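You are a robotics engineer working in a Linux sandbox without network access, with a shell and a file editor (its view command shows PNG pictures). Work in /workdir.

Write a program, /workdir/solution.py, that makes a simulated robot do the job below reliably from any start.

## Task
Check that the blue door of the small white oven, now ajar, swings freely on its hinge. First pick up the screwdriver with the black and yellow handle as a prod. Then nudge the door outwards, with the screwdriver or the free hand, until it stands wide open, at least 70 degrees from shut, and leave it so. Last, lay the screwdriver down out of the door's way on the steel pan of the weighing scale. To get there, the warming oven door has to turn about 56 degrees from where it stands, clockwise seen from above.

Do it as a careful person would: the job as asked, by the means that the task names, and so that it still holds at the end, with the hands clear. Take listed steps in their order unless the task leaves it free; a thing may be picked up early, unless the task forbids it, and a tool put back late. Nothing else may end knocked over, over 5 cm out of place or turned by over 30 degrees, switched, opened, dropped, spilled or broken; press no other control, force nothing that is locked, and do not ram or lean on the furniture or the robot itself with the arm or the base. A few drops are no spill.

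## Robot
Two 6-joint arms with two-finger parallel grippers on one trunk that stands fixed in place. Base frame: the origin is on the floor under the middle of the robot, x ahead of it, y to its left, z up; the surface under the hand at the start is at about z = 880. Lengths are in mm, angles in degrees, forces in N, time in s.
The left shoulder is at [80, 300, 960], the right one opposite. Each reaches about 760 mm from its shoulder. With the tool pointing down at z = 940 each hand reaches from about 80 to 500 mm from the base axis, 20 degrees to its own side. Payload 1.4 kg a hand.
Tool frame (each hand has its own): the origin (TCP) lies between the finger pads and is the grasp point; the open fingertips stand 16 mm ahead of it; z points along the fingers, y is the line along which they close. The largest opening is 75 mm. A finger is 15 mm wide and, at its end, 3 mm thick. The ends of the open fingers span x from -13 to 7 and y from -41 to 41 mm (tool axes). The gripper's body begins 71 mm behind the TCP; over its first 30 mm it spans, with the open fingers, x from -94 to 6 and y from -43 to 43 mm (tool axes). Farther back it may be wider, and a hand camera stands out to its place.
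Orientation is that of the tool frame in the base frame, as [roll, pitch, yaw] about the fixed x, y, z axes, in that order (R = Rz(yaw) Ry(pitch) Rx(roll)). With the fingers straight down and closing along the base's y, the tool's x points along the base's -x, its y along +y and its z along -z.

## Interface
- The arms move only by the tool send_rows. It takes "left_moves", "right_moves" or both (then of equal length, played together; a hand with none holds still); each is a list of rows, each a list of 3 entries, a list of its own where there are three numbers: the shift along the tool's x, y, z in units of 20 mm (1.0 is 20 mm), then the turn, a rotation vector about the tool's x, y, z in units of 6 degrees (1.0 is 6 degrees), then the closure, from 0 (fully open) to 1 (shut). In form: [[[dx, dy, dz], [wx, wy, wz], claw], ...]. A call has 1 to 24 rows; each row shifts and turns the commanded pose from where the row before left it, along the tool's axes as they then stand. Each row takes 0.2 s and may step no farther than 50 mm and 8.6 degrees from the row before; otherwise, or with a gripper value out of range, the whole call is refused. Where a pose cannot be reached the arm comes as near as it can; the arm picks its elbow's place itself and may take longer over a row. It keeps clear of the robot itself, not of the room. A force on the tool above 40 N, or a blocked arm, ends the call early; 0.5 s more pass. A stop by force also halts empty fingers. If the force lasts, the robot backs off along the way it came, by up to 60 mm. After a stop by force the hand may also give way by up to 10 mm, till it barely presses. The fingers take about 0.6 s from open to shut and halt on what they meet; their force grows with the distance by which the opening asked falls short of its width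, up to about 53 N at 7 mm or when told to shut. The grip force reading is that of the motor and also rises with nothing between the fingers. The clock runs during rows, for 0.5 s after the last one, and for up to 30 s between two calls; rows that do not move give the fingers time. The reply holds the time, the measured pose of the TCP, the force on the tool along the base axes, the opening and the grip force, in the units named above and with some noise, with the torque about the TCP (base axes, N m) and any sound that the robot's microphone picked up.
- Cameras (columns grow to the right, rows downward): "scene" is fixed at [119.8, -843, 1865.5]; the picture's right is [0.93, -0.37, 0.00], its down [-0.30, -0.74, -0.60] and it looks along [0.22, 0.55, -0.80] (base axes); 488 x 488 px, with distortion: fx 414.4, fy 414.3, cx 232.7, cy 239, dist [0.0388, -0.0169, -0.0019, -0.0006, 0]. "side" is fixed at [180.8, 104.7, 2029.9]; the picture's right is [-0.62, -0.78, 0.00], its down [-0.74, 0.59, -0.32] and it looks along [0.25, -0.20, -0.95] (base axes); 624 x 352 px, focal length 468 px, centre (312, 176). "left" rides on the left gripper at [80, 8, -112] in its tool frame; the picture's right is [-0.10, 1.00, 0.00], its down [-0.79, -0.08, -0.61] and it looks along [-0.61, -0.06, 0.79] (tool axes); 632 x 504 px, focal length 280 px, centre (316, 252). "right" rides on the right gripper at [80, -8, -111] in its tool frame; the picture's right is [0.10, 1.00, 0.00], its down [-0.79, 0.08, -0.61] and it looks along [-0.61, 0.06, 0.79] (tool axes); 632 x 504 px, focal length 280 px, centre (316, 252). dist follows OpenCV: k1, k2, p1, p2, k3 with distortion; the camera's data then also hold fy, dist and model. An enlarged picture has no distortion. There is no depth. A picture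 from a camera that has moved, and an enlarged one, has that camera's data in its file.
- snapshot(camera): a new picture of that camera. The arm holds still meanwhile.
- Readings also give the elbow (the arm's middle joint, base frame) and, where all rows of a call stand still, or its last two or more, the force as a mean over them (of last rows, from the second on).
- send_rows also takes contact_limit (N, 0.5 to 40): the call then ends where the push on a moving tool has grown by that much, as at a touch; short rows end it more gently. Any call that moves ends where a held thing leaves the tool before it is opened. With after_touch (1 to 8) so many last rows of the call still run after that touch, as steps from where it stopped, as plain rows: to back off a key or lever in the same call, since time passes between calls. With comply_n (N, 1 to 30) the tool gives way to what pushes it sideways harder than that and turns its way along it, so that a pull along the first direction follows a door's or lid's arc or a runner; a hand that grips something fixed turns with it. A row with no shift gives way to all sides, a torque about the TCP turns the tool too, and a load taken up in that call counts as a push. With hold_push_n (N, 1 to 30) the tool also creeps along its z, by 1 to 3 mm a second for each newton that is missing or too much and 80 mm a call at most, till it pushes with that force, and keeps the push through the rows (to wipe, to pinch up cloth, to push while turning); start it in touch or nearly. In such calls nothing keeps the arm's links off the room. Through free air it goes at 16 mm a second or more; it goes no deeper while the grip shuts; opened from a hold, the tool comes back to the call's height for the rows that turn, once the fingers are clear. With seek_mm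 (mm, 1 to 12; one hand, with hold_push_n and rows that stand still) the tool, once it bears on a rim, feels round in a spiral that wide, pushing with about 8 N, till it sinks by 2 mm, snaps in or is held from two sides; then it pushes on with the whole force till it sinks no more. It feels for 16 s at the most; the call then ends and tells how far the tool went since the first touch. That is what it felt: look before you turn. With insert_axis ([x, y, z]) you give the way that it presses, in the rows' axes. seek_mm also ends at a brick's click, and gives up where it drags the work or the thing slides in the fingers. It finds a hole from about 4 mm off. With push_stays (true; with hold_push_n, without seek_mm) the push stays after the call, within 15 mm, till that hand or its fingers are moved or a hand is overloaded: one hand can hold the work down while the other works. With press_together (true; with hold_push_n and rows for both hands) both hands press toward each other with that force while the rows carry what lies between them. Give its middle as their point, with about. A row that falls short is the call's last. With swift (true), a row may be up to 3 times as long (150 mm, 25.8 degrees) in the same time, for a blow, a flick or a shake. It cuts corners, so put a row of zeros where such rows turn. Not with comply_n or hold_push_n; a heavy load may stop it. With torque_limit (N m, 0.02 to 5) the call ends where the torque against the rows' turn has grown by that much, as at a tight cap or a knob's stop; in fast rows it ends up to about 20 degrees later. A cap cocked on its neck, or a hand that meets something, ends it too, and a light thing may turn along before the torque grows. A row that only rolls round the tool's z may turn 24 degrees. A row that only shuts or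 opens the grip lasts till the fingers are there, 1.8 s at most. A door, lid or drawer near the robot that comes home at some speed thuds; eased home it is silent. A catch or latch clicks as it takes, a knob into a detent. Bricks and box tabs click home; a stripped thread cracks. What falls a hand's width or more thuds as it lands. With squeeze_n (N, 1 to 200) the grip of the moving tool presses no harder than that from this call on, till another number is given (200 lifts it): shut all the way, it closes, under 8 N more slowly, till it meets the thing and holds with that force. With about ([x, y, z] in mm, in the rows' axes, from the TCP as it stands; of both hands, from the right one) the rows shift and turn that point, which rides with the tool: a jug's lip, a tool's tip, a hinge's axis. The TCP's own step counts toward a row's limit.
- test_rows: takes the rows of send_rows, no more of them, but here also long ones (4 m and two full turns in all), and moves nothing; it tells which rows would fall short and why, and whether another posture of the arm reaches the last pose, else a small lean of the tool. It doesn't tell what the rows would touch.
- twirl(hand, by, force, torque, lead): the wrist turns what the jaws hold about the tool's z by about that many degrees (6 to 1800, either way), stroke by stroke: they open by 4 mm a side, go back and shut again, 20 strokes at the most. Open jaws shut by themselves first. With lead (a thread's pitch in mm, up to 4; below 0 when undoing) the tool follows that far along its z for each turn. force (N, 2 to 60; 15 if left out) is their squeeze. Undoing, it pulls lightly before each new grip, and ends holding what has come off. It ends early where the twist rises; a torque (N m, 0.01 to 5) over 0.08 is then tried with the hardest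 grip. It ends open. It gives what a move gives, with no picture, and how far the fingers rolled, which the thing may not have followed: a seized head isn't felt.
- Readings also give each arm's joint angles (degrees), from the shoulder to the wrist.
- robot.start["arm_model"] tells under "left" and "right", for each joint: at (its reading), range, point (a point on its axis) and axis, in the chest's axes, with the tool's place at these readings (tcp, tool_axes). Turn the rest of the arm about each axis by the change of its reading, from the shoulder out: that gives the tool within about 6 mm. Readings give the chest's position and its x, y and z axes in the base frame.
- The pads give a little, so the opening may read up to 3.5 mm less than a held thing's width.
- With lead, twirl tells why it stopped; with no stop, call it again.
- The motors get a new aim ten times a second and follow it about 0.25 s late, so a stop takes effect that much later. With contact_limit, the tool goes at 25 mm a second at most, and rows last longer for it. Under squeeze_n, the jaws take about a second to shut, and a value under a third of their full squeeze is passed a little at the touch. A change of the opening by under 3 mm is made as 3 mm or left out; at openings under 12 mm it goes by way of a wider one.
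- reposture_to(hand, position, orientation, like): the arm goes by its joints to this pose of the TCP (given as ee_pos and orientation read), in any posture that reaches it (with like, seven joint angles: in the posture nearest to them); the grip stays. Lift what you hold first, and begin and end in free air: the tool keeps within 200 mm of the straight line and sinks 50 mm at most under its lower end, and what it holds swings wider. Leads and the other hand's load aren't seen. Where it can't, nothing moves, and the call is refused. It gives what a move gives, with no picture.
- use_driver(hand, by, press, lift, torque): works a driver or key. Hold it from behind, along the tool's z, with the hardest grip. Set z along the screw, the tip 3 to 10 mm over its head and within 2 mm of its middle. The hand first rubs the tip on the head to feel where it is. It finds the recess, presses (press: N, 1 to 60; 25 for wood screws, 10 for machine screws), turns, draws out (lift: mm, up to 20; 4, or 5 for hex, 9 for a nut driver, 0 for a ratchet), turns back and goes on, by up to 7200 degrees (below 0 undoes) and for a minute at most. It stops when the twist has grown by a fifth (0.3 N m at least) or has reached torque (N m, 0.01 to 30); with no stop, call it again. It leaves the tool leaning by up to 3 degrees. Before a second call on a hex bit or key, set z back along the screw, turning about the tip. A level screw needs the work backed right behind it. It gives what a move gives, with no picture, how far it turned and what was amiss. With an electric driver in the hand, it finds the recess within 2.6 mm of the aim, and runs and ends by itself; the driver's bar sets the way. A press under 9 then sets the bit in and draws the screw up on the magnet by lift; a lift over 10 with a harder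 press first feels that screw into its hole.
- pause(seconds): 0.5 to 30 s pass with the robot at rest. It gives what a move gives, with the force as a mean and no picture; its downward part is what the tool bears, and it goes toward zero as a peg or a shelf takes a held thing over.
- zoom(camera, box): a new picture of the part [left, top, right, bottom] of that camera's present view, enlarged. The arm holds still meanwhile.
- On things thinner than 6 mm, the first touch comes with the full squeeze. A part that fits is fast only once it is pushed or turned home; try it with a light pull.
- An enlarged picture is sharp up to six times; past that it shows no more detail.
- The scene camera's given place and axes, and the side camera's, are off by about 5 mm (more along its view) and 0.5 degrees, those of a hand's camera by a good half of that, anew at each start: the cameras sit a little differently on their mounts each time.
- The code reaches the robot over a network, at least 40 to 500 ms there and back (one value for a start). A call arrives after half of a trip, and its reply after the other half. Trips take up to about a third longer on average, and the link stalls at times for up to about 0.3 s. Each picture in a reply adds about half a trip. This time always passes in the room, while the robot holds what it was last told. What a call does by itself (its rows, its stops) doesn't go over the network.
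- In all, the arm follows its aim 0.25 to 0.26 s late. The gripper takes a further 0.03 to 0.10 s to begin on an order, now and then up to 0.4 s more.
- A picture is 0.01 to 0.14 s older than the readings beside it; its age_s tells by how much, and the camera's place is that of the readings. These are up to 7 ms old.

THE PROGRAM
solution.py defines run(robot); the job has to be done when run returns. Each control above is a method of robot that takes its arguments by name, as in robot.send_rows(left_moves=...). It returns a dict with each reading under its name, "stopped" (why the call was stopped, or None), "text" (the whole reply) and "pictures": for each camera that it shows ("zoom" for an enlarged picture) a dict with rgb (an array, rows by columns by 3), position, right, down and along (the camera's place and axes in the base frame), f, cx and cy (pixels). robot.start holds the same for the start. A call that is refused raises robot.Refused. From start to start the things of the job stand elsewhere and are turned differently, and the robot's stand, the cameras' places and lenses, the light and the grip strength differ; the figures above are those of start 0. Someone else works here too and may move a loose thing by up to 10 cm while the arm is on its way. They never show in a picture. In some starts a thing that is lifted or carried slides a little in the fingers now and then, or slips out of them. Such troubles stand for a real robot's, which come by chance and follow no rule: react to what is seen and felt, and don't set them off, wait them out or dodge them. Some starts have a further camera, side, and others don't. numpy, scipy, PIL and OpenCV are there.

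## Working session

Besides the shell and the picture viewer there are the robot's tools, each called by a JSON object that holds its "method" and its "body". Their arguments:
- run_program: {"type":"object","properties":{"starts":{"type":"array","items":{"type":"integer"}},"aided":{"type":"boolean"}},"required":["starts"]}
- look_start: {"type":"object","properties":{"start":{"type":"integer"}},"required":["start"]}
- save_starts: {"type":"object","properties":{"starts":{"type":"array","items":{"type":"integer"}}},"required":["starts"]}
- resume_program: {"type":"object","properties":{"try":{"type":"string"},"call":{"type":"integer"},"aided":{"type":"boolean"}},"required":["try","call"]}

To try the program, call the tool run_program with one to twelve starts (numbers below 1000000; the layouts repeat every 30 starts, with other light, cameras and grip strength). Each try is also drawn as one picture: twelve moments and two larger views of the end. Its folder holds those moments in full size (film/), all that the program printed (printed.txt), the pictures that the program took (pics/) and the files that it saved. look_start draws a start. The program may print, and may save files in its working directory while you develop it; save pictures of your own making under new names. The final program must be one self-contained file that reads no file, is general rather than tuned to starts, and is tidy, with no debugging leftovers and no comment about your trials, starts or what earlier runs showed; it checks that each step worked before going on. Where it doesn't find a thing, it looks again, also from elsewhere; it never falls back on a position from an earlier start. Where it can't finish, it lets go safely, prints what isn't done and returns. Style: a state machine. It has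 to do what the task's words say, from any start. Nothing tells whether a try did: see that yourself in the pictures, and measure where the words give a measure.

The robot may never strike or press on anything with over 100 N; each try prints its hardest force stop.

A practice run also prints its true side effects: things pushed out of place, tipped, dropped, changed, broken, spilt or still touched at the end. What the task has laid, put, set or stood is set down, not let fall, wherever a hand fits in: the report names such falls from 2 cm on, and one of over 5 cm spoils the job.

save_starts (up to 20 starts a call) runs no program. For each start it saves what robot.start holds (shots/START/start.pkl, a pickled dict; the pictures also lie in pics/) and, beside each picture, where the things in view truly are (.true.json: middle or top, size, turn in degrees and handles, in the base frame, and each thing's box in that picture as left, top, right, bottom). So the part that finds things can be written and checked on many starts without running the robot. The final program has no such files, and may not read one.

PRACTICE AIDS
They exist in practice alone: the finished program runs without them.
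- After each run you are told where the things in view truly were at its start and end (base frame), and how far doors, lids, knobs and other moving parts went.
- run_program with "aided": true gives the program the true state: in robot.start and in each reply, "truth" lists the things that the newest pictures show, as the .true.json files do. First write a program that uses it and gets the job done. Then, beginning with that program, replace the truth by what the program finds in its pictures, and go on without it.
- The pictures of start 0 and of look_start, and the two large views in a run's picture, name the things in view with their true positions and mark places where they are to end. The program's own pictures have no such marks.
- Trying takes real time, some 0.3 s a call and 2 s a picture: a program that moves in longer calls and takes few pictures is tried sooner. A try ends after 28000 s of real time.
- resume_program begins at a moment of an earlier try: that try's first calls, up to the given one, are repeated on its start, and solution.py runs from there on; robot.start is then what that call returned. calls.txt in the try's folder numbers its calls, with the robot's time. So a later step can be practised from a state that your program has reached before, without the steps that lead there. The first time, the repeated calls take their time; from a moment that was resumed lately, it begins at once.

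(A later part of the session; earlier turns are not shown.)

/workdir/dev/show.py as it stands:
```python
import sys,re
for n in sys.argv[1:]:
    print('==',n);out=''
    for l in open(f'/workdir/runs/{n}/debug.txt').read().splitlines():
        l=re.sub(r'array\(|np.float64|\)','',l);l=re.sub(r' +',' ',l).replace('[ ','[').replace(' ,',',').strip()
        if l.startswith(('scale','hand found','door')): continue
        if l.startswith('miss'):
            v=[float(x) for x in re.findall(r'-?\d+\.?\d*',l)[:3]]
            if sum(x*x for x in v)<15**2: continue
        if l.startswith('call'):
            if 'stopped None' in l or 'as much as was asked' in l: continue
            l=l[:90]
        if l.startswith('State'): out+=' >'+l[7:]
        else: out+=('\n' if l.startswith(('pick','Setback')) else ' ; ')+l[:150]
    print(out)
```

{"method": "run_program", "body": {"starts": [5,16,21,22,24,13,17,19,28,20]}}

```text
start 5: the program ran to its end; ended at 148 s after 73 calls; force stops 0; side effects: none; picture: runs/011_start5/film.png
truly, at the start (base frame, mm): flat screwdriver middle [609.0, 98.0, 895.0], turned -104.0 degrees; warming oven door middle [632.0, 333.0, 1037.0], turned to 30.0 degrees (shut 0.0, open 100.0); parts scale pan top [735.0, -261.0, 930.0], turned -180.0 degrees; scale power key middle [555.0, -321.0, 914.0], slid to -0.0 (shut 0.0, open 2.0); skirted relay middle [530.0, -530.0, 903.0], turned -180.0 degrees; parts scale middle [700.0, -261.0, 905.0], turned -180.0 degrees; skirted relay middle [530.0, -600.0, 903.0], turned -180.0 degrees; left checking bench drawer middle [668.0, 72.0, 757.0], slid to 0.0 (shut 0.0, open 465.0); relay test key middle [625.0, -600.0, 930.0], slid to -0.0 (shut 0.0, open 2.0);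 warming oven dial middle [695.0, 85.0, 985.0], turned to 0.0 degrees (shut 0.0, open 135.0); skirted relay middle [530.0, -670.0, 903.0], turned -180.0 degrees; relay tester middle [685.0, -600.0, 911.0], turned 180.0 degrees; middle checking bench drawer middle [668.0, -600.0, 757.0], slid to 0.0 (shut 0.0, open 465.0)
truly, at the end (base frame, mm): flat screwdriver middle [730.0, -237.0, 946.0], turned 27.0 degrees; warming oven door middle [548.0, 471.0, 1037.0], turned to 86.9 degrees (shut 0.0, open 100.0); parts scale pan top [735.0, -261.0, 930.0], turned 180.0 degrees; skirted relay middle [530.0, -530.0, 903.0], turned -180.0 degrees; skirted relay middle [530.0, -600.0, 903.0], turned -180.0 degrees; skirted relay middle [530.0, -670.0, 903.0], turned -180.0 degrees; scale tare key middle [555.0, -371.0, 914.0], slid to -0.0 (shut 0.0, open 2.0); scale power key middle [555.0, -321.0, 914.0], slid to -0.0 (shut 0.0, open 2.0); relay test key middle [625.0, -600.0, 930.0], slid to -0.0 (shut 0.0, open 2.0); tool battery pack middle [540.0, -780.0, 924.0], turned -180.0 degrees
truly, parts that move: warming oven door turns from 0 (shut) to 100 (open) degrees: 30 at the start, 30 to 86.9 on the way, 86.9 at the end; scale power key slides from 0 (shut) to 2 (open) mm: -0 at the start, -0 to -0 on the way, -0 at the end; left checking bench drawer slides from 0 (shut) to 465 (open) mm: 0 at the start, 0 to 0 on the way, 0 at the end; relay test key slides from 0 (shut) to 2 (open) mm: -0 at the start, -0 to -0 on the way, -0 at the end; warming oven dial turns from 0 (shut) to 135 (open) degrees: 0 at the start, 0 to 0 on the way, 0 at the end; middle checking bench drawer slides from 0 (shut) to 465 (open) mm: 0 at the start, 0 to 0 on the way, 0 at the end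; scale tare key slides from 0 (shut) to 2 (open) mm: -0 at the start, -0 to -0 on the way, -0 at the end
survey assess choose reach aim grasp check_grip relay withdraw survey assess choose reach aim grasp check_grip line_up push check_door check_grip lay withdraw survey assess report

start 16: the program ran to its end; ended at 229 s after 132 calls; force stops 0; side effects: none; picture: runs/011_start16/film.png
truly, at the start (base frame, mm): flat screwdriver middle [541.0, -426.0, 895.0], turned -131.0 degrees; warming oven door middle [753.0, -141.0, 1037.0], turned to 30.0 degrees (shut 0.0, open 100.0); parts scale pan top [406.0, -689.0, 930.0], turned 135.0 degrees; scale power key middle [236.0, -604.0, 914.0], slid to -0.0 (shut 0.0, open 2.0); scale tare key middle [201.0, -639.0, 914.0], slid to -0.0 (shut 0.0, open 2.0); skirted relay middle [71.0, -679.0, 903.0], turned 135.0 degrees; parts scale middle [381.0, -664.0, 905.0], turned 135.0 degrees; relay tester middle [131.0, -838.0, 911.0], turned 135.0 degrees
truly, at the end (base frame, mm): flat screwdriver middle [374.0, -692.0, 945.0], turned -171.0 degrees; warming oven door middle [790.0, 15.0, 1037.0], turned to 86.1 degrees (shut 0.0, open 100.0); parts scale pan top [406.0, -689.0, 930.0], turned 135.0 degrees
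truly, parts that move: warming oven door turns from 0 (shut) to 100 (open) degrees: 30 at the start, 30 to 86.1 on the way, 86.1 at the end; scale power key slides from 0 (shut) to 2 (open) mm: -0 at the start, -0 to -0 on the way, -0 at the end; scale tare key slides from 0 (shut) to 2 (open) mm: -0 at the start, -0 to -0 on the way, -0 at the end; warming oven dial turns from 0 (shut) to 135 (open) degrees: 0 at the start, 0 to 0 on the way, 0 at the end; left checking bench drawer slides from 0 (shut) to 465 (open) mm: 0 at the start, 0 to 0 on the way, 0 at the end
survey assess choose reach aim grasp recover withdraw survey assess choose reach aim grasp check_grip relay withdraw survey assess choose reach aim grasp recover withdraw survey assess choose reach aim grasp recover withdraw survey assess choose reach aim grasp check_grip relay recover withdraw survey assess choose reach aim grasp check_grip line_up push check_door check_grip lay withdraw survey assess report
Setback: the fingers have missed the screwdriver
Setback: stopped in row 3 (right hand): the held thing left the tool; the commanded pose is now the measured one
Setback: stopped in row 4 (right hand): the held thing left the tool; the commanded pose is now the measured one
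Setback: stopped in row 6 (right hand): the held thing left the tool; the commanded pose is now the measured one

start 21: the program ran to its end; ended at 193 s after 113 calls; force stops 0; side effects: none; picture: runs/011_start21/film.png
truly, at the start (base frame, mm): flat screwdriver middle [595.0, -251.0, 895.0], turned -168.0 degrees; warming oven door middle [789.0, -106.0, 1037.0], turned to 30.0 degrees (shut 0.0, open 100.0); parts scale pan top [373.0, -585.0, 930.0], turned 135.0 degrees; parts scale middle [349.0, -561.0, 905.0], turned 135.0 degrees; left checking bench drawer middle [629.0, -315.0, 757.0], slid to 0.0 (shut 0.0, open 465.0); warming oven dial middle [658.0, -326.0, 985.0], turned to 0.0 degrees (shut 0.0, open 135.0); skirted relay middle [106.0, -643.0, 903.0], turned 135.0 degrees
truly, at the end (base frame, mm): flat screwdriver middle [355.0, -532.0, 942.0], turned 90.0 degrees; warming oven door middle [827.0, 52.0, 1037.0], turned to 86.9 degrees (shut 0.0, open 100.0); parts scale pan top [373.0, -585.0, 930.0], turned 135.0 degrees; scale power key middle [204.0, -501.0, 914.0], slid to -0.0 (shut 0.0, open 2.0)
truly, parts that move: warming oven door turns from 0 (shut) to 100 (open) degrees: 30 at the start, 30 to 86.9 on the way, 86.9 at the end; left checking bench drawer slides from 0 (shut) to 465 (open) mm: 0 at the start, 0 to 0 on the way, 0 at the end; warming oven dial turns from 0 (shut) to 135 (open) degrees: 0 at the start, 0 to 0 on the way, 0 at the end; scale power key slides from 0 (shut) to 2 (open) mm: -0 at the start, -0 to -0 on the way, -0 at the end; scale tare key slides from 0 (shut) to 2 (open) mm: -0 at the start, -0 to -0 on the way, -0 at the end; relay test key slides from 0 (shut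) to 2 (open) mm: -0 at the start, -0 to -0 on the way, -0 at the end; middle checking bench drawer slides from 0 (shut) to 465 (open) mm: 0 at the start, 0 to 0 on the way, 0 at the end
survey assess choose reach aim choose reach aim grasp recover withdraw survey assess choose reach aim choose reach aim grasp recover withdraw survey assess choose reach aim grasp check_grip relay withdraw survey assess choose reach aim grasp check_grip line_up push check_door check_grip lay withdraw survey assess report
Setback: stopped in row 3 (right hand): the held thing left the tool; the commanded pose is now the measured one
Setback: stopped in row 4 (right hand): the held thing left the tool; the commanded pose is now the measured one

start 22: the program ran to its end; ended at 134 s after 68 calls; force stops 0; side effects: none; picture: runs/011_start22/film.png
truly, at the start (base frame, mm): flat screwdriver middle [581.0, -392.0, 895.0], turned 33.0 degrees; warming oven door middle [718.0, -176.0, 1037.0], turned to 30.0 degrees (shut 0.0, open 100.0); parts scale pan top [362.0, -677.0, 930.0], turned 135.0 degrees; scale power key middle [192.0, -593.0, 914.0], slid to -0.0 (shut 0.0, open 2.0); scale tare key middle [157.0, -628.0, 914.0], slid to -0.0 (shut 0.0, open 2.0); parts scale middle [337.0, -653.0, 905.0], turned 135.0 degrees; skirted relay middle [35.0, -714.0, 903.0], turned 135.0 degrees; skirted relay middle [-14.0, -764.0, 903.0], turned 135.0 degrees; relay test key middle [53.0, -831.0, 930.0], slid to -0.0 (shut 0.0, open 2.0); relay tester middle [95.0, -873.0, 911.0], turned 135.0 degrees; skirted relay middle [-64.0, -813.0, 903.0], turned 135.0 degrees; middle checking bench drawer middle [83.0, -861.0, 757.0], slid to 0.0 (shut 0.0, open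 465.0); warming oven dial middle [587.0, -396.0, 985.0], turned to 0.0 degrees (shut 0.0, open 135.0)
truly, at the end (base frame, mm): flat screwdriver middle [380.0, -664.0, 945.0], turned 20.0 degrees; warming oven door middle [758.0, -17.0, 1037.0], turned to 87.7 degrees (shut 0.0, open 100.0); parts scale pan top [362.0, -677.0, 930.0], turned 135.0 degrees
truly, parts that move: warming oven door turns from 0 (shut) to 100 (open) degrees: 30 at the start, 30 to 87.7 on the way, 87.7 at the end; scale power key slides from 0 (shut) to 2 (open) mm: -0 at the start, -0 to -0 on the way, -0 at the end; scale tare key slides from 0 (shut) to 2 (open) mm: -0 at the start, -0 to -0 on the way, -0 at the end; relay test key slides from 0 (shut) to 2 (open) mm: -0 at the start, -0 to -0 on the way, -0 at the end; middle checking bench drawer slides from 0 (shut) to 465 (open) mm: 0 at the start, 0 to 0 on the way, 0 at the end; warming oven dial turns from 0 (shut) to 135 (open) degrees: 0 at the start, 0 to 0 on the way, 0 at the end; left checking bench drawer slides from 0 (shut) to 465 (open) mm: 0 at the start, 0 to 0 on the way, 0 at the end
survey assess choose reach aim grasp check_grip relay withdraw survey assess choose reach aim grasp check_grip line_up push check_door check_grip lay withdraw survey assess report

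start 24: the program ran to its end; ended at 116 s after 66 calls; force stops 0; side effects: none; picture: runs/011_start24/film.png
truly, at the start (base frame, mm): flat screwdriver middle [405.0, -453.0, 895.0], turned 166.0 degrees; warming oven door middle [683.0, -212.0, 1037.0], turned to 30.0 degrees (shut 0.0, open 100.0); parts scale pan top [264.0, -689.0, 930.0], turned 135.0 degrees; scale power key middle [95.0, -604.0, 914.0], slid to -0.0 (shut 0.0, open 2.0); scale tare key middle [59.0, -639.0, 914.0], slid to -0.0 (shut 0.0, open 2.0); parts scale middle [240.0, -664.0, 905.0], turned 135.0 degrees; skirted relay middle [0.0, -750.0, 903.0], turned 135.0 degrees; skirted relay middle [-49.0, -799.0, 903.0], turned 135.0 degrees; relay tester middle [60.0, -909.0, 911.0], turned 135.0 degrees; warming oven dial middle [552.0, -432.0, 985.0], turned to 0.0 degrees (shut 0.0, open 135.0); skirted relay middle [-99.0, -849.0, 903.0], turned 135.0 degrees; middle checking bench drawer middle [48.0, -896.0, 757.0], slid to 0.0 (shut 0.0, open 465.0); left checking bench drawer middle [523.0, -421.0, 757.0], slid to 0.0 (shut 0.0, open 465.0)
truly, at the end (base frame, mm): flat screwdriver middle [266.0, -666.0, 945.0], turned 107.0 degrees; warming oven door middle [720.0, -55.0, 1037.0], turned to 86.5 degrees (shut 0.0, open 100.0); parts scale pan top [264.0, -689.0, 930.0], turned 135.0 degrees
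truly, parts that move: warming oven door turns from 0 (shut) to 100 (open) degrees: 30 at the start, 30 to 86.5 on the way, 86.5 at the end; scale power key slides from 0 (shut) to 2 (open) mm: -0 at the start, -0 to -0 on the way, -0 at the end; scale tare key slides from 0 (shut) to 2 (open) mm: -0 at the start, -0 to -0 on the way, -0 at the end; warming oven dial turns from 0 (shut) to 135 (open) degrees: 0 at the start, 0 to 0 on the way, 0 at the end; middle checking bench drawer slides from 0 (shut) to 465 (open) mm: 0 at the start, 0 to 0 on the way, 0 at the end; left checking bench drawer slides from 0 (shut) to 465 (open) mm: 0 at the start, 0 to 0 on the way, 0 at the end
survey assess choose reach aim grasp check_grip relay withdraw survey assess choose reach aim grasp check_grip line_up push check_door check_grip lay withdraw survey assess report

start 13: the program ran to its end; ended at 80 s after 45 calls; force stops 0; side effects: none; picture: runs/011_start13/film.png
truly, at the start (base frame, mm): flat screwdriver middle [520.0, -420.0, 895.0], turned -139.0 degrees; warming oven door middle [789.0, -176.0, 1037.0], turned to 30.0 degrees (shut 0.0, open 100.0); parts scale pan top [328.0, -611.0, 930.0], turned 135.0 degrees; scale power key middle [159.0, -526.0, 914.0], slid to -0.0 (shut 0.0, open 2.0); scale tare key middle [123.0, -561.0, 914.0], slid to -0.0 (shut 0.0, open 2.0); parts scale middle [304.0, -586.0, 905.0], turned 135.0 degrees; skirted relay middle [106.0, -714.0, 903.0], turned 135.0 degrees; skirted relay middle [57.0, -764.0, 903.0], turned 135.0 degrees; skirted relay middle [7.0, -813.0, 903.0], turned 135.0 degrees; relay tester middle [166.0, -873.0, 911.0], turned 135.0 degrees; middle checking bench drawer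 middle [154.0, -861.0, 757.0], slid to 0.0 (shut 0.0, open 465.0); red reject bin middle [508.0, -820.0, 942.0], turned 135.0 degrees
truly, at the end (base frame, mm): flat screwdriver middle [333.0, -577.0, 945.0], turned 102.0 degrees; warming oven door middle [827.0, -18.0, 1037.0], turned to 87.1 degrees (shut 0.0, open 100.0); parts scale pan top [328.0, -611.0, 930.0], turned 135.0 degrees
truly, parts that move: warming oven door turns from 0 (shut) to 100 (open) degrees: 30 at the start, 30 to 87.1 on the way, 87.1 at the end; scale power key slides from 0 (shut) to 2 (open) mm: -0 at the start, -0 to -0 on the way, -0 at the end; scale tare key slides from 0 (shut) to 2 (open) mm: -0 at the start, -0 to -0 on the way, -0 at the end; middle checking bench drawer slides from 0 (shut) to 465 (open) mm: 0 at the start, 0 to 0 on the way, 0 at the end; warming oven dial turns from 0 (shut) to 135 (open) degrees: 0 at the start, 0 to 0 on the way, 0 at the end; left checking bench drawer slides from 0 (shut) to 465 (open) mm: 0 at the start, 0 to 0 on the way, 0 at the end; relay test key slides from 0 (shut) to 2 (open) mm: -0 at the start, -0 to -0 on the way, -0 at the end
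survey assess choose reach aim choose reach aim grasp check_grip line_up push check_door check_grip lay withdraw survey assess report

start 17: the program ran to its end; ended at 72 s after 39 calls; force stops 0; side effects: none; picture: runs/011_start17/film.png
truly, at the start (base frame, mm): flat screwdriver middle [467.0, -326.0, 895.0], turned 117.0 degrees; warming oven door middle [718.0, -176.0, 1037.0], turned to 30.0 degrees (shut 0.0, open 100.0); parts scale pan top [367.0, -672.0, 930.0], turned 135.0 degrees; scale power key middle [197.0, -588.0, 914.0], slid to -0.0 (shut 0.0, open 2.0); scale tare key middle [162.0, -623.0, 914.0], slid to -0.0 (shut 0.0, open 2.0); parts scale middle [342.0, -648.0, 905.0], turned 135.0 degrees; skirted relay middle [35.0, -714.0, 903.0], turned 135.0 degrees; skirted relay middle [-14.0, -764.0, 903.0], turned 135.0 degrees; relay test key middle [53.0, -831.0, 930.0], slid to -0.0 (shut 0.0, open 2.0); relay tester middle [95.0, -873.0, 911.0], turned 135.0 degrees; warming oven dial middle [587.0, -396.0, 985.0], turned to 0.0 degrees (shut 0.0, open 135.0); middle checking bench drawer middle [83.0, -861.0, 757.0], slid to 0.0 (shut 0.0, open 465.0); left checking bench drawer middle [558.0, -386.0, 757.0], slid to 0.0 (shut 0.0, open 465.0)
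truly, at the end (base frame, mm): flat screwdriver middle [337.0, -663.0, 945.0], turned -169.0 degrees; warming oven door middle [754.0, -21.0, 1037.0], turned to 85.7 degrees (shut 0.0, open 100.0); parts scale pan top [367.0, -672.0, 930.0], turned 135.0 degrees
truly, parts that move: warming oven door turns from 0 (shut) to 100 (open) degrees: 30 at the start, 30 to 85.7 on the way, 85.7 at the end; scale power key slides from 0 (shut) to 2 (open) mm: -0 at the start, -0 to -0 on the way, -0 at the end; scale tare key slides from 0 (shut) to 2 (open) mm: -0 at the start, -0 to -0 on the way, -0 at the end; relay test key slides from 0 (shut) to 2 (open) mm: -0 at the start, -0 to -0 on the way, -0 at the end; warming oven dial turns from 0 (shut) to 135 (open) degrees: 0 at the start, 0 to 0 on the way, 0 at the end; middle checking bench drawer slides from 0 (shut) to 465 (open) mm: 0 at the start, 0 to 0 on the way, 0 at the end; left checking bench drawer slides from 0 (shut) to 465 (open) mm: 0 at the start, 0 to 0 on the way, 0 at the end
survey assess choose reach aim grasp check_grip line_up push check_door check_grip lay withdraw survey assess report

start 19: the program ran to its end; ended at 75 s after 39 calls; force stops 0; side effects: none; picture: runs/011_start19/film.png
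truly, at the start (base frame, mm): flat screwdriver middle [408.0, -438.0, 895.0], turned -154.0 degrees; warming oven door middle [683.0, -212.0, 1037.0], turned to 30.0 degrees (shut 0.0, open 100.0); parts scale pan top [226.0, -651.0, 930.0], turned 135.0 degrees; scale power key middle [57.0, -566.0, 914.0], slid to -0.0 (shut 0.0, open 2.0); parts scale middle [202.0, -626.0, 905.0], turned 135.0 degrees; scale tare key middle [21.0, -601.0, 914.0], slid to -0.0 (shut 0.0, open 2.0); skirted relay middle [0.0, -750.0, 903.0], turned 135.0 degrees; skirted relay middle [-49.0, -799.0, 903.0], turned 135.0 degrees; warming oven dial middle [552.0, -432.0, 985.0], turned to 0.0 degrees (shut 0.0, open 135.0); relay tester middle [60.0, -909.0, 911.0], turned 135.0 degrees; red reject bin middle [407.0, -859.0, 942.0], turned 135.0 degrees; left checking bench drawer middle [523.0, -421.0, 757.0], slid to 0.0 (shut 0.0, open 465.0)
truly, at the end (base frame, mm): flat screwdriver middle [243.0, -593.0, 945.0], turned 76.0 degrees; warming oven door middle [720.0, -55.0, 1037.0], turned to 86.7 degrees (shut 0.0, open 100.0); parts scale pan top [226.0, -651.0, 930.0], turned 135.0 degrees
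truly, parts that move: warming oven door turns from 0 (shut) to 100 (open) degrees: 30 at the start, 30 to 86.7 on the way, 86.7 at the end; scale power key slides from 0 (shut) to 2 (open) mm: -0 at the start, -0 to -0 on the way, -0 at the end; scale tare key slides from 0 (shut) to 2 (open) mm: -0 at the start, -0 to -0 on the way, -0 at the end; warming oven dial turns from 0 (shut) to 135 (open) degrees: 0 at the start, 0 to 0 on the way, 0 at the end; left checking bench drawer slides from 0 (shut) to 465 (open) mm: 0 at the start, 0 to 0 on the way, 0 at the end
survey assess choose reach aim grasp check_grip line_up push check_door check_grip lay withdraw survey assess report

start 28: the program ran to its end; ended at 77 s after 39 calls; force stops 0; side effects: none; picture: runs/011_start28/film.png
truly, at the start (base frame, mm): flat screwdriver middle [553.0, -383.0, 895.0], turned -132.0 degrees; warming oven door middle [789.0, -176.0, 1037.0], turned to 30.0 degrees (shut 0.0, open 100.0); parts scale pan top [349.0, -631.0, 930.0], turned 135.0 degrees; scale power key middle [179.0, -547.0, 914.0], slid to -0.0 (shut 0.0, open 2.0); scale tare key middle [144.0, -582.0, 914.0], slid to -0.0 (shut 0.0, open 2.0); parts scale middle [324.0, -607.0, 905.0], turned 135.0 degrees; skirted relay middle [106.0, -714.0, 903.0], turned 135.0 degrees; skirted relay middle [57.0, -764.0, 903.0], turned 135.0 degrees; relay tester middle [166.0, -873.0, 911.0], turned 135.0 degrees; middle checking bench drawer middle [154.0, -861.0, 757.0], slid to 0.0 (shut 0.0, open 465.0)
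truly, at the end (base frame, mm): flat screwdriver middle [328.0, -629.0, 945.0], turned 177.0 degrees; warming oven door middle [828.0, -17.0, 1037.0], turned to 87.6 degrees (shut 0.0, open 100.0); parts scale pan top [349.0, -631.0, 930.0], turned 135.0 degrees
truly, parts that move: warming oven door turns from 0 (shut) to 100 (open) degrees: 30 at the start, 30 to 87.6 on the way, 87.6 at the end; scale power key slides from 0 (shut) to 2 (open) mm: -0 at the start, -0 to -0 on the way, -0 at the end; scale tare key slides from 0 (shut) to 2 (open) mm: -0 at the start, -0 to -0 on the way, -0 at the end; middle checking bench drawer slides from 0 (shut) to 465 (open) mm: 0 at the start, 0 to 0 on the way, 0 at the end; warming oven dial turns from 0 (shut) to 135 (open) degrees: 0 at the start, 0 to 0 on the way, 0 at the end; left checking bench drawer slides from 0 (shut) to 465 (open) mm: 0 at the start, 0 to 0 on the way, 0 at the end
survey assess choose reach aim grasp check_grip line_up push check_door check_grip lay withdraw survey assess report

start 20: the program ran to its end; ended at 78 s after 41 calls; force stops 0; side effects: none; picture: runs/011_start20/film.png
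truly, at the start (base frame, mm): flat screwdriver middle [519.0, -308.0, 895.0], turned -17.0 degrees; warming oven door middle [753.0, -141.0, 1037.0], turned to 30.0 degrees (shut 0.0, open 100.0); parts scale pan top [307.0, -595.0, 930.0], turned 134.0 degrees; scale power key middle [139.0, -508.0, 914.0], slid to -0.0 (shut 0.0, open 2.0); scale tare key middle [103.0, -543.0, 914.0], slid to -0.0 (shut 0.0, open 2.0); parts scale middle [283.0, -570.0, 905.0], turned 134.0 degrees; left checking bench drawer middle [594.0, -351.0, 757.0], slid to 0.0 (shut 0.0, open 465.0); warming oven dial middle [623.0, -361.0, 985.0], turned to 0.0 degrees (shut 0.0, open 135.0); skirted relay middle [71.0, -679.0, 903.0], turned 135.0 degrees
truly, at the end (base frame, mm): flat screwdriver middle [348.0, -597.0, 945.0], turned -16.0 degrees; warming oven door middle [789.0, 14.0, 1037.0], turned to 85.6 degrees (shut 0.0, open 100.0); parts scale pan top [307.0, -595.0, 930.0], turned 134.0 degrees
truly, parts that move: warming oven door turns from 0 (shut) to 100 (open) degrees: 30 at the start, 30 to 85.6 on the way, 85.6 at the end; scale power key slides from 0 (shut) to 2 (open) mm: -0 at the start, -0 to -0 on the way, -0 at the end; scale tare key slides from 0 (shut) to 2 (open) mm: -0 at the start, -0 to -0 on the way, -0 at the end; left checking bench drawer slides from 0 (shut) to 465 (open) mm: 0 at the start, 0 to 0 on the way, 0 at the end; warming oven dial turns from 0 (shut) to 135 (open) degrees: 0 at the start, 0 to 0 on the way, 0 at the end
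survey assess choose reach aim grasp check_grip line_up push check_door check_grip lay withdraw survey assess report
```

```bash
cd /workdir && python3 dev/show.py 011_start16 011_start21 011_start5
```

```text
== 011_start16
 >survey ; found [([579.4, -383.1, 895.5], (1.4, ([577.6, -383.1, 895.5], (1.4] >assess >choose ; costs inf 9.715821268577976
pick 6.5 right 36.0 [70. -0.9 6.9] [-1. -0. 0.2] [-0.2 0.1 -1. ] True >reach >aim ; seen ([-3., 10.5, 1.4], [1.1, -0.9, 2.6] ; seen None >grasp ; touch [3. 0.1 -5.5] [0.5, -2.4, 4.6] ; grip 0.0 39.8 [2.5 1.1 -7.9] ; miss [-9.4 7.7 -21.5] [4.5 -1.2 0.7] F [4.9, -2.2, -1.2] w 35.9 t 21.7
Setback: the fingers have missed the screwdriver >recover >withdraw >survey ; found [([596.2, -317.8, 895.5], (1.4, ([595.4, -316.6, 895.5], (1.4] >assess >choose ; costs 34.892260989859395 10.386282224466072
pick 7.2 right 36.0 [90. -0. 6.] [-0.9 0. 0.3] [-0.3 0. -0.9] True >reach >aim ; seen ([-5.2, 7.4, -0.4], [0.3, -0.3, 1.3] ; seen ([0.2, 2.9, 0.6], [0.4, -0.4, 0.3] >grasp ; touch [0. 0. -6.4] [-1.7, -1.0, 5.0] ; grip 5.2 51.5 [0.4 0. -6.4] ; miss [-2.9 4.7 -24.8] [2.5 -1. 1.1] F [0.4, 0.8, -2.2] w 5.2 t 53.0 >check_grip ; load fit [-2.1 -1.2 1.5 0.6 0. ] [-0.7 1.1 4.7 0.3 -0.8] 0.9 50 0.84 >relay ; load fit [-1.6 -1.6 -2.3 0.8 0. ] [0.2 -0. 0.1 -0.1 -1.1] 0.9 49 0.81 ; touch [2.6 1. 1.9] [-2.1, -0.3, 2.0] >withdraw >survey ; found [([531.3, -277.7, 895.5], (1.4, ([529.8, -276.5, 895.6], (1.4] >assess >choose
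pick 0.2 right 61.41428571428571 [-5. -0. 3.9] [0.9 0. -0.3] [-0.3 0. -0.9] False >reach >aim ; seen ([-1.4, -4., -0.5], [0.9, -0.5, 1.3] ; seen ([0.2, 0.8, -0.1], [1., -0.6, -0. ] >grasp ; touch [3.4 -1.1 -3.6] [3.1, -1.1, 4.8] ; grip 33.3 52.3 [4.2 -0.5 -3.7] ; miss [-3.1 3.9 -15.9] [-1.5 1.1 0.7] F [-3.7, 1.0, -2.2] w 33.3 t 91.2 ; call 56 stopped stopped in row 3 (right hand: the held thing left the tool; the commanded 
Setback: stopped in row 3 (right hand: the held thing left the tool; the commanded pose is now the measured one >recover >withdraw >survey ; found [([578.9, -316.3, 895.5], (1.4, ([578., -315., 895.5], (1.4] >assess >choose ; costs 14.175526239084174 9.410360524945535
pick 6.6 right 46.72 [4. -4.5 11.8] [1. 0.1 -0.2] [-0.2 0.4 -0.9] False >reach >aim ; seen ([-4.9, -5.5, 4.8], [-2.1, 2.2, -0.4] ; seen ([0.5, 3.1, -0. ], [0.2, -0.2, 0.4] >grasp ; touch [4.4 -2.8 -7.7] [4.0, 1.8, 5.8] ; grip 32.6 52.1 [4.3 -2.5 -8.8] ; miss [-1.4 -2.6 -26.3] [-1.7 1.7 -0.6] F [-0.3, -0.9, -1.9] w 32.6 t 117.7 ; call 71 stopped stopped in row 4 (right hand: the held thing left the tool; the commanded 
Setback: stopped in row 4 (right hand: the held thing left the tool; the commanded pose is now the measured one >recover >withdraw >survey ; found [([603.1, -347.6, 895.6], (1.4, ([602.3, -348.1, 895.5], (1.4] >assess >choose ; costs inf 12.263870772383832
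pick 9.3 right 36.0 [130. 0. 3.9] [0.9 0. -0.3] [-0.3 0. -0.9] True >reach >aim ; seen ([-7.5, 0.7, -1.4], [1.3, -1.8, 1.5] ; seen ([0.4, -0.3, -1.1], [-1., 1.3, 0. ] >grasp ; touch [2.2 -2.4 -0.1] [0.7, -1.3, 5.5] ; grip 5.2 51.9 [1.3 0.4 -0.4] ; miss [-3.5 3.3 -23.1] [-1.7 1.5 1.1] F [0.9, 0.5, -2.9] w 5.2 t 144.8 >check_grip ; load fit [3.5 1.9 -4.6 -5.9 -0. ] [2.8 0.8 -4.3 -3.7 1.2] 0.64 14 0.29 >relay ; call 90 stopped stopped in row 6 (right hand: the held thing left the tool; the commanded 
Setback: stopped in row 6 (right hand: the held thing left the tool; the commanded pose is now the measured one >recover >withdraw >survey ; found [([546.7, -311.3, 895.5], (1.4, ([544.7, -310., 895.5], (1.3] >assess >choose
pick 2.0 right 47.41428571428571 [-5. -0.8 6.6] [1. 0. -0.2] [-0.2 0.1 -1. ] False >reach >aim ; seen ([-2.9, -4.6, 1.9], [-0.3, 0.3, 1. ] ; seen ([0.1, 0.7, 0.1], [0.2, -0.2, 0.1] >grasp ; touch [1.7 -1.2 -5.1] [5.3, -0.3, 5.1] ; grip 33.3 52.2 [-0. -0.1 -6.1] >check_grip ; load fit [-10.2 0. -7.2 -1. 0.5] [-1.8 -4.1 -2.4 -0. 0.2] 0.71 80 0.76 >line_up ; prod 4.8 [6.7 12.9 120.6 -38.3 140.7 69.1] [34.3 45.5 75.4 -13.7 156.9 81. ] [21.1 284.6 990.5 85.9 272.2 944.7] ; load fit [-3. -0.2 -0.5 1.2 -1. ] [-1.8 0.3 0. -0.3 -0.3] 0.71 79 0.69 >push ; miss [3.3 10.7 -11. ] [-0.2 1.4 -0.1] F [5.1, 3.6, -2.1] w 32.2 t 201.3 >check_door >check_grip ; load fit [-1.4 -0.8 1.5 -2. 0.1] [1.8 -2.7 2.1 -0.3 -0.2] 0.59 79 0.66 >lay ; load fit [-0.1 -0.9 -5. 0.4 -1.4] [-0.8 3.2 -7.2 0.4 -1. ] 0.74 70 0.74 ; touch [-0.8 -4.4 5.6] [5.1, -3.1, 4.3] >withdraw >survey ; found [([431.4, -682.4, 945.7], (1.3, ([430., -682.3, 945.4], (1.3] >assess >report ; Done: the door stands 86 degrees from shut ; Done: the screwdriver lies on the pan
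== 011_start21
 >survey ; found [([649.5, -238.3, 895.6], (1.6, ([648.6, -238.8, 895.6], (1.2] >assess >choose ; costs inf 8.296048896012186
pick 5.7 right 46.72 [4. -0.8 6.3] [0.8 0.1 -0.6] [-0.6 0.1 -0.8] True >reach >aim ; seen ([6., 64.3, 14.5], [0.6, -3., 4.1] >choose ; costs inf 11.233607796775194
pick 8.7 right 36.0 [110. 0.8 6.4] [0.9 -0. -0.3] [-0.3 -0.1 -0.9] True >reach >aim ; seen ([-5.5, 0.2, 15.3], [0.3, -1.4, -1.6] ; seen ([-2.5, -1.1, 0.6], [0., -0., -0.3] >grasp ; touch [9.9 2. -9.7] [1.9, -0.3, 2.4] ; grip 5.0 56.2 [10.1 1.8 -12. ] ; miss [-4.1 1.5 -20.7] [0. 2.8 0.5] F [4.6, 0.2, -1.5] w 5.0 t 26.9 ; call 17 stopped stopped in row 3 (right hand: the held thing left the tool; the commanded 
Setback: stopped in row 3 (right hand: the held thing left the tool; the commanded pose is now the measured one >recover >withdraw >survey ; found [([638.8, -172.2, 895.6], (1.5, ([639.6, -169.3, 895.6], (1.3] >assess >choose ; costs inf 10.899789248794185
pick 8.5 right 36.0 [110. 0. 3.9] [0.9 0. -0.3] [-0.3 0. -0.9] True >reach >aim ; seen ([3.7, 3., 10.1], [0.6, -4.2, 1. ] ; seen ([6.7, 2.4, -4.1], [0.5, -3.8, -0.2] ; seen ([-13., -0.4, 6.1], [-0.6, 4.1, 1.3] >choose ; costs inf 10.871433255123243
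pick 8.5 right 36.0 [110. 0. 3.9] [0.9 0. -0.3] [-0.3 0. -0.9] True >reach >aim ; seen ([5.1, -1.5, 10.1], [0.6, -4.3, -1. ] ; seen ([1., 0.6, -0.9], [0.3, -2.4, 0.3] >grasp ; touch [4.2 0.5 6.8] [-0.1, 0.0, 4.7] ; grip 4.8 56.3 [4. 2.9 6.2] ; miss [-3.7 -2.5 -25.9] [0.5 3.3 -0.1] F [-3.2, -0.9, -4.0] w 4.8 t 67.4 ; call 44 stopped stopped in row 4 (right hand: the held thing left the tool; the commanded 
Setback: stopped in row 4 (right hand: the held thing left the tool; the commanded pose is now the measured one >recover >withdraw >survey ; found [([620.1, -177.3, 895.6], (1.6, ([622.3, -175.5, 895.6], (1.1] >assess >choose ; costs inf 6.679943087038905
pick 5.2 right 44.879999999999995 [14. 2.4 9.5] [0.9 -0.1 -0.5] [-0.5 -0.2 -0.8] True >reach >aim ; seen ([5.1, 4.8, 10.1], [0.6, -5.4, 2.8] ; seen ([-2.6, 0.9, 0.7], [0., -0.3, -0.1] >grasp ; touch [10.1 1.1 -4. ] [0.3, -0.4, 2.6] ; grip 29.4 56.0 [10.4 1.5 -4.7] ; miss [-1.9 3. -27.6] [0.4 2.7 0.8] F [1.8, 0.2, -3.0] w 29.4 t 94.5 >check_grip ; load fit [0. 0.6 -0. 4.1 1.6] [7.9 -2.3 -0.5 3.2 1.3] 0.49 75 0.61 >relay ; load fit [1.4 2.4 -0.4 1.1 -0.4] [3.3 0.6 0.5 -0.7 0.5] 0.56 72 0.77 ; touch [2.1 -0.8 6.4] [2.9, -0.9, 4.0] >withdraw >survey ; found [([554.6, -241.8, 895.3], (1.6, ([557.5, -238.8, 895.6], (1.2] >assess >choose
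pick 0.2 right 61.41428571428571 [-5. -0. 3.9] [0.9 0. -0.3] [-0.3 0. -0.9] False >reach >aim ; seen ([9., 5.8, 0.9], [2.4, -4.3, 0.5] ; seen ([-4., -0.8, 2.3], [0.6, -1.1, 0.3] >grasp ; touch [8.3 0.6 -1. ] [1.8, -1.3, 5.1] ; grip 29.4 56.1 [8.8 2.6 -1. ] ; miss [-1.1 1.5 -26.2] [-0.7 2.2 0.6] F [8.3, 1.3, -0.9] w 29.4 t 133.3 >check_grip ; load fit [7.7 -0.2 -1.8 4.7 1. ] [8.7 1.4 -2. 2.9 1.9] 0.66 74 0.63 >line_up ; prod 1.4 [14.2 35. 122.3 -64.3 156.1 85. ] [34.9 64.4 70.1 -58.6 158.3 67.5] [26. 288.8 947.3 85.9 290.1 948.9] ; load fit [1.8 1.9 2.2 1.9 -0.5] [0.6 1.4 0.5 -1.5 2.9] 0.55 75 0.6 >push ; miss [3.1 7.8 -13.4] [-0.1 1.6 -1.5] F [4.9, 4.5, -4.2] w 28.6 t 161.1 >check_door >check_grip ; load fit [-4.7 4. -4.4 -1.2 0.8] [0.4 1.4 -3.2 -0.8 1.7] 0.52 75 0.59 >lay ; load fit [5.3 -0.8 -6.6 -1.1 1.5] [2.8 -0.2 -8.7 -1. 3. ] 0.62 69 0.66 ; touch [-1.3 0.2 1.1] [-0.3, 0.9, 0.5] >withdraw >survey ; found [([353.6, -591.9, 945.6], (1.4, ([355.4, -588.2, 945.4], (1.0] >assess >report ; Done: the door stands 87 degrees from shut ; Done: the screwdriver lies on the pan
== 011_start5
 >survey ; found [([622.8, 155.5, 895.5], (1.5, ([622.1, 150.5, 895.6], (1.5] >assess >choose ; costs inf 18.49022040269668
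pick 9.6 left 22.0 [90. -5.3 9.1] [-1. -0.1 0.2] [-0.2 0.5 -0.9] True >reach >aim ; seen ([2.9, -0.5, 11.1], [4.5, -1.3, -0.9] ; seen ([-2.6, -2.6, 2.7], [1.1, -0.3, 0.4] ; seen ([-1., -1.9, 1.4], [0.3, -0.1, 0. ] >grasp ; touch [1. -1.5 -4.5] [0.4, -3.3, 5.0] ; grip 5.0 55.1 [3.9 -2.7 -6.1] ; miss [1.1 7.6 -29.3] [3.1 0.6 1.1] F [2.2, -0.5, -2.8] w 5.0 t 32.2 >check_grip ; load fit [-5.8 1.9 -3.2 -0.7 0. ] [-3.2 3.7 1.7 0.7 0.3] 0.8 55 0.84 >relay ; load fit [-4.3 0. -10. -0.9 -1.4] [-2.5 0. 0.4 -0.3 -1.6] 0.79 52 0.66 ; touch [1. -1.5 2.5] [7.0, -1.9, 3.0] >withdraw >survey ; found [([538.4, -39.3, 895.6], (1.6, ([537.4, -39.8, 895.5], (1.6] >assess >choose
pick 3.8 right 61.41428571428571 [-5. 0.9 7.2] [-0.8 -0.1 -0.6] [0.6 -0.1 -0.8] False >reach >aim ; seen ([4.1, 8.2, -0.4], [-2.5, 0.5, -0.6] ; seen ([-1.1, -1.3, 0.8], [-0.6, 0.1, -0.1] >grasp ; touch [6.1 4.3 -1.5] [0.0, -1.2, 4.0] ; grip 32.9 55.1 [5.5 5.3 -1.8] ; miss [-4.6 2.3 -31.6] [-2.1 2. 1.4] F [-0.6, -0.1, -3.0] w 32.9 t 89.2 >check_grip ; load fit [-0.3 0.9 0.1 2.3 -0.5] [-4.2 1.7 -0.8 3.9 -0.4] 0.41 104 0.61 >line_up ; prod 3.3 [31.3 51.5 91.8 -54.2 76.1 -93.3] [54.4 86.2 35.4 -54.4 77.6 -88.9] [21.3 290.2 953. 86. 287.1 1017.2] ; load fit [-4. -0.9 0.1 0.4 0.7] [-2.9 -0.3 0.7 0.5 -0.2] 0.58 103 0.65 >push ; miss [-4.2 3.1 -17.2] [-0.2 -0. 0.7] F [7.7, 8.2, -5.5] w 32.9 t 114.3 >check_door >check_grip ; load fit [-3.4 -1.4 -1. 0.1 -0.3] [-1.9 0.1 0.4 -0.5 0.6] 0.53 108 0.66 >lay ; miss [-2.7 0.1 15.1] [0. -1.1 0.5] F [-10.3, -0.8, -4.5] w 32.2 t 127.5 ; load fit [-8. -4.8 3.9 -5.9 -0.9] [-1.6 -0.8 7.8 -2.2 -0.8] 0.4 101 0.17 ; touch [6.1 -0.5 2.8] [8.5, 1.5, 3.7] >withdraw >survey ; found [([679.2, -264.6, 945.4], (1.5, ([678.7, -266.1, 945.4], (1.6] >assess >report ; Done: the door stands 87 degrees from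 shut ; Done: the screwdriver lies on the pan
```

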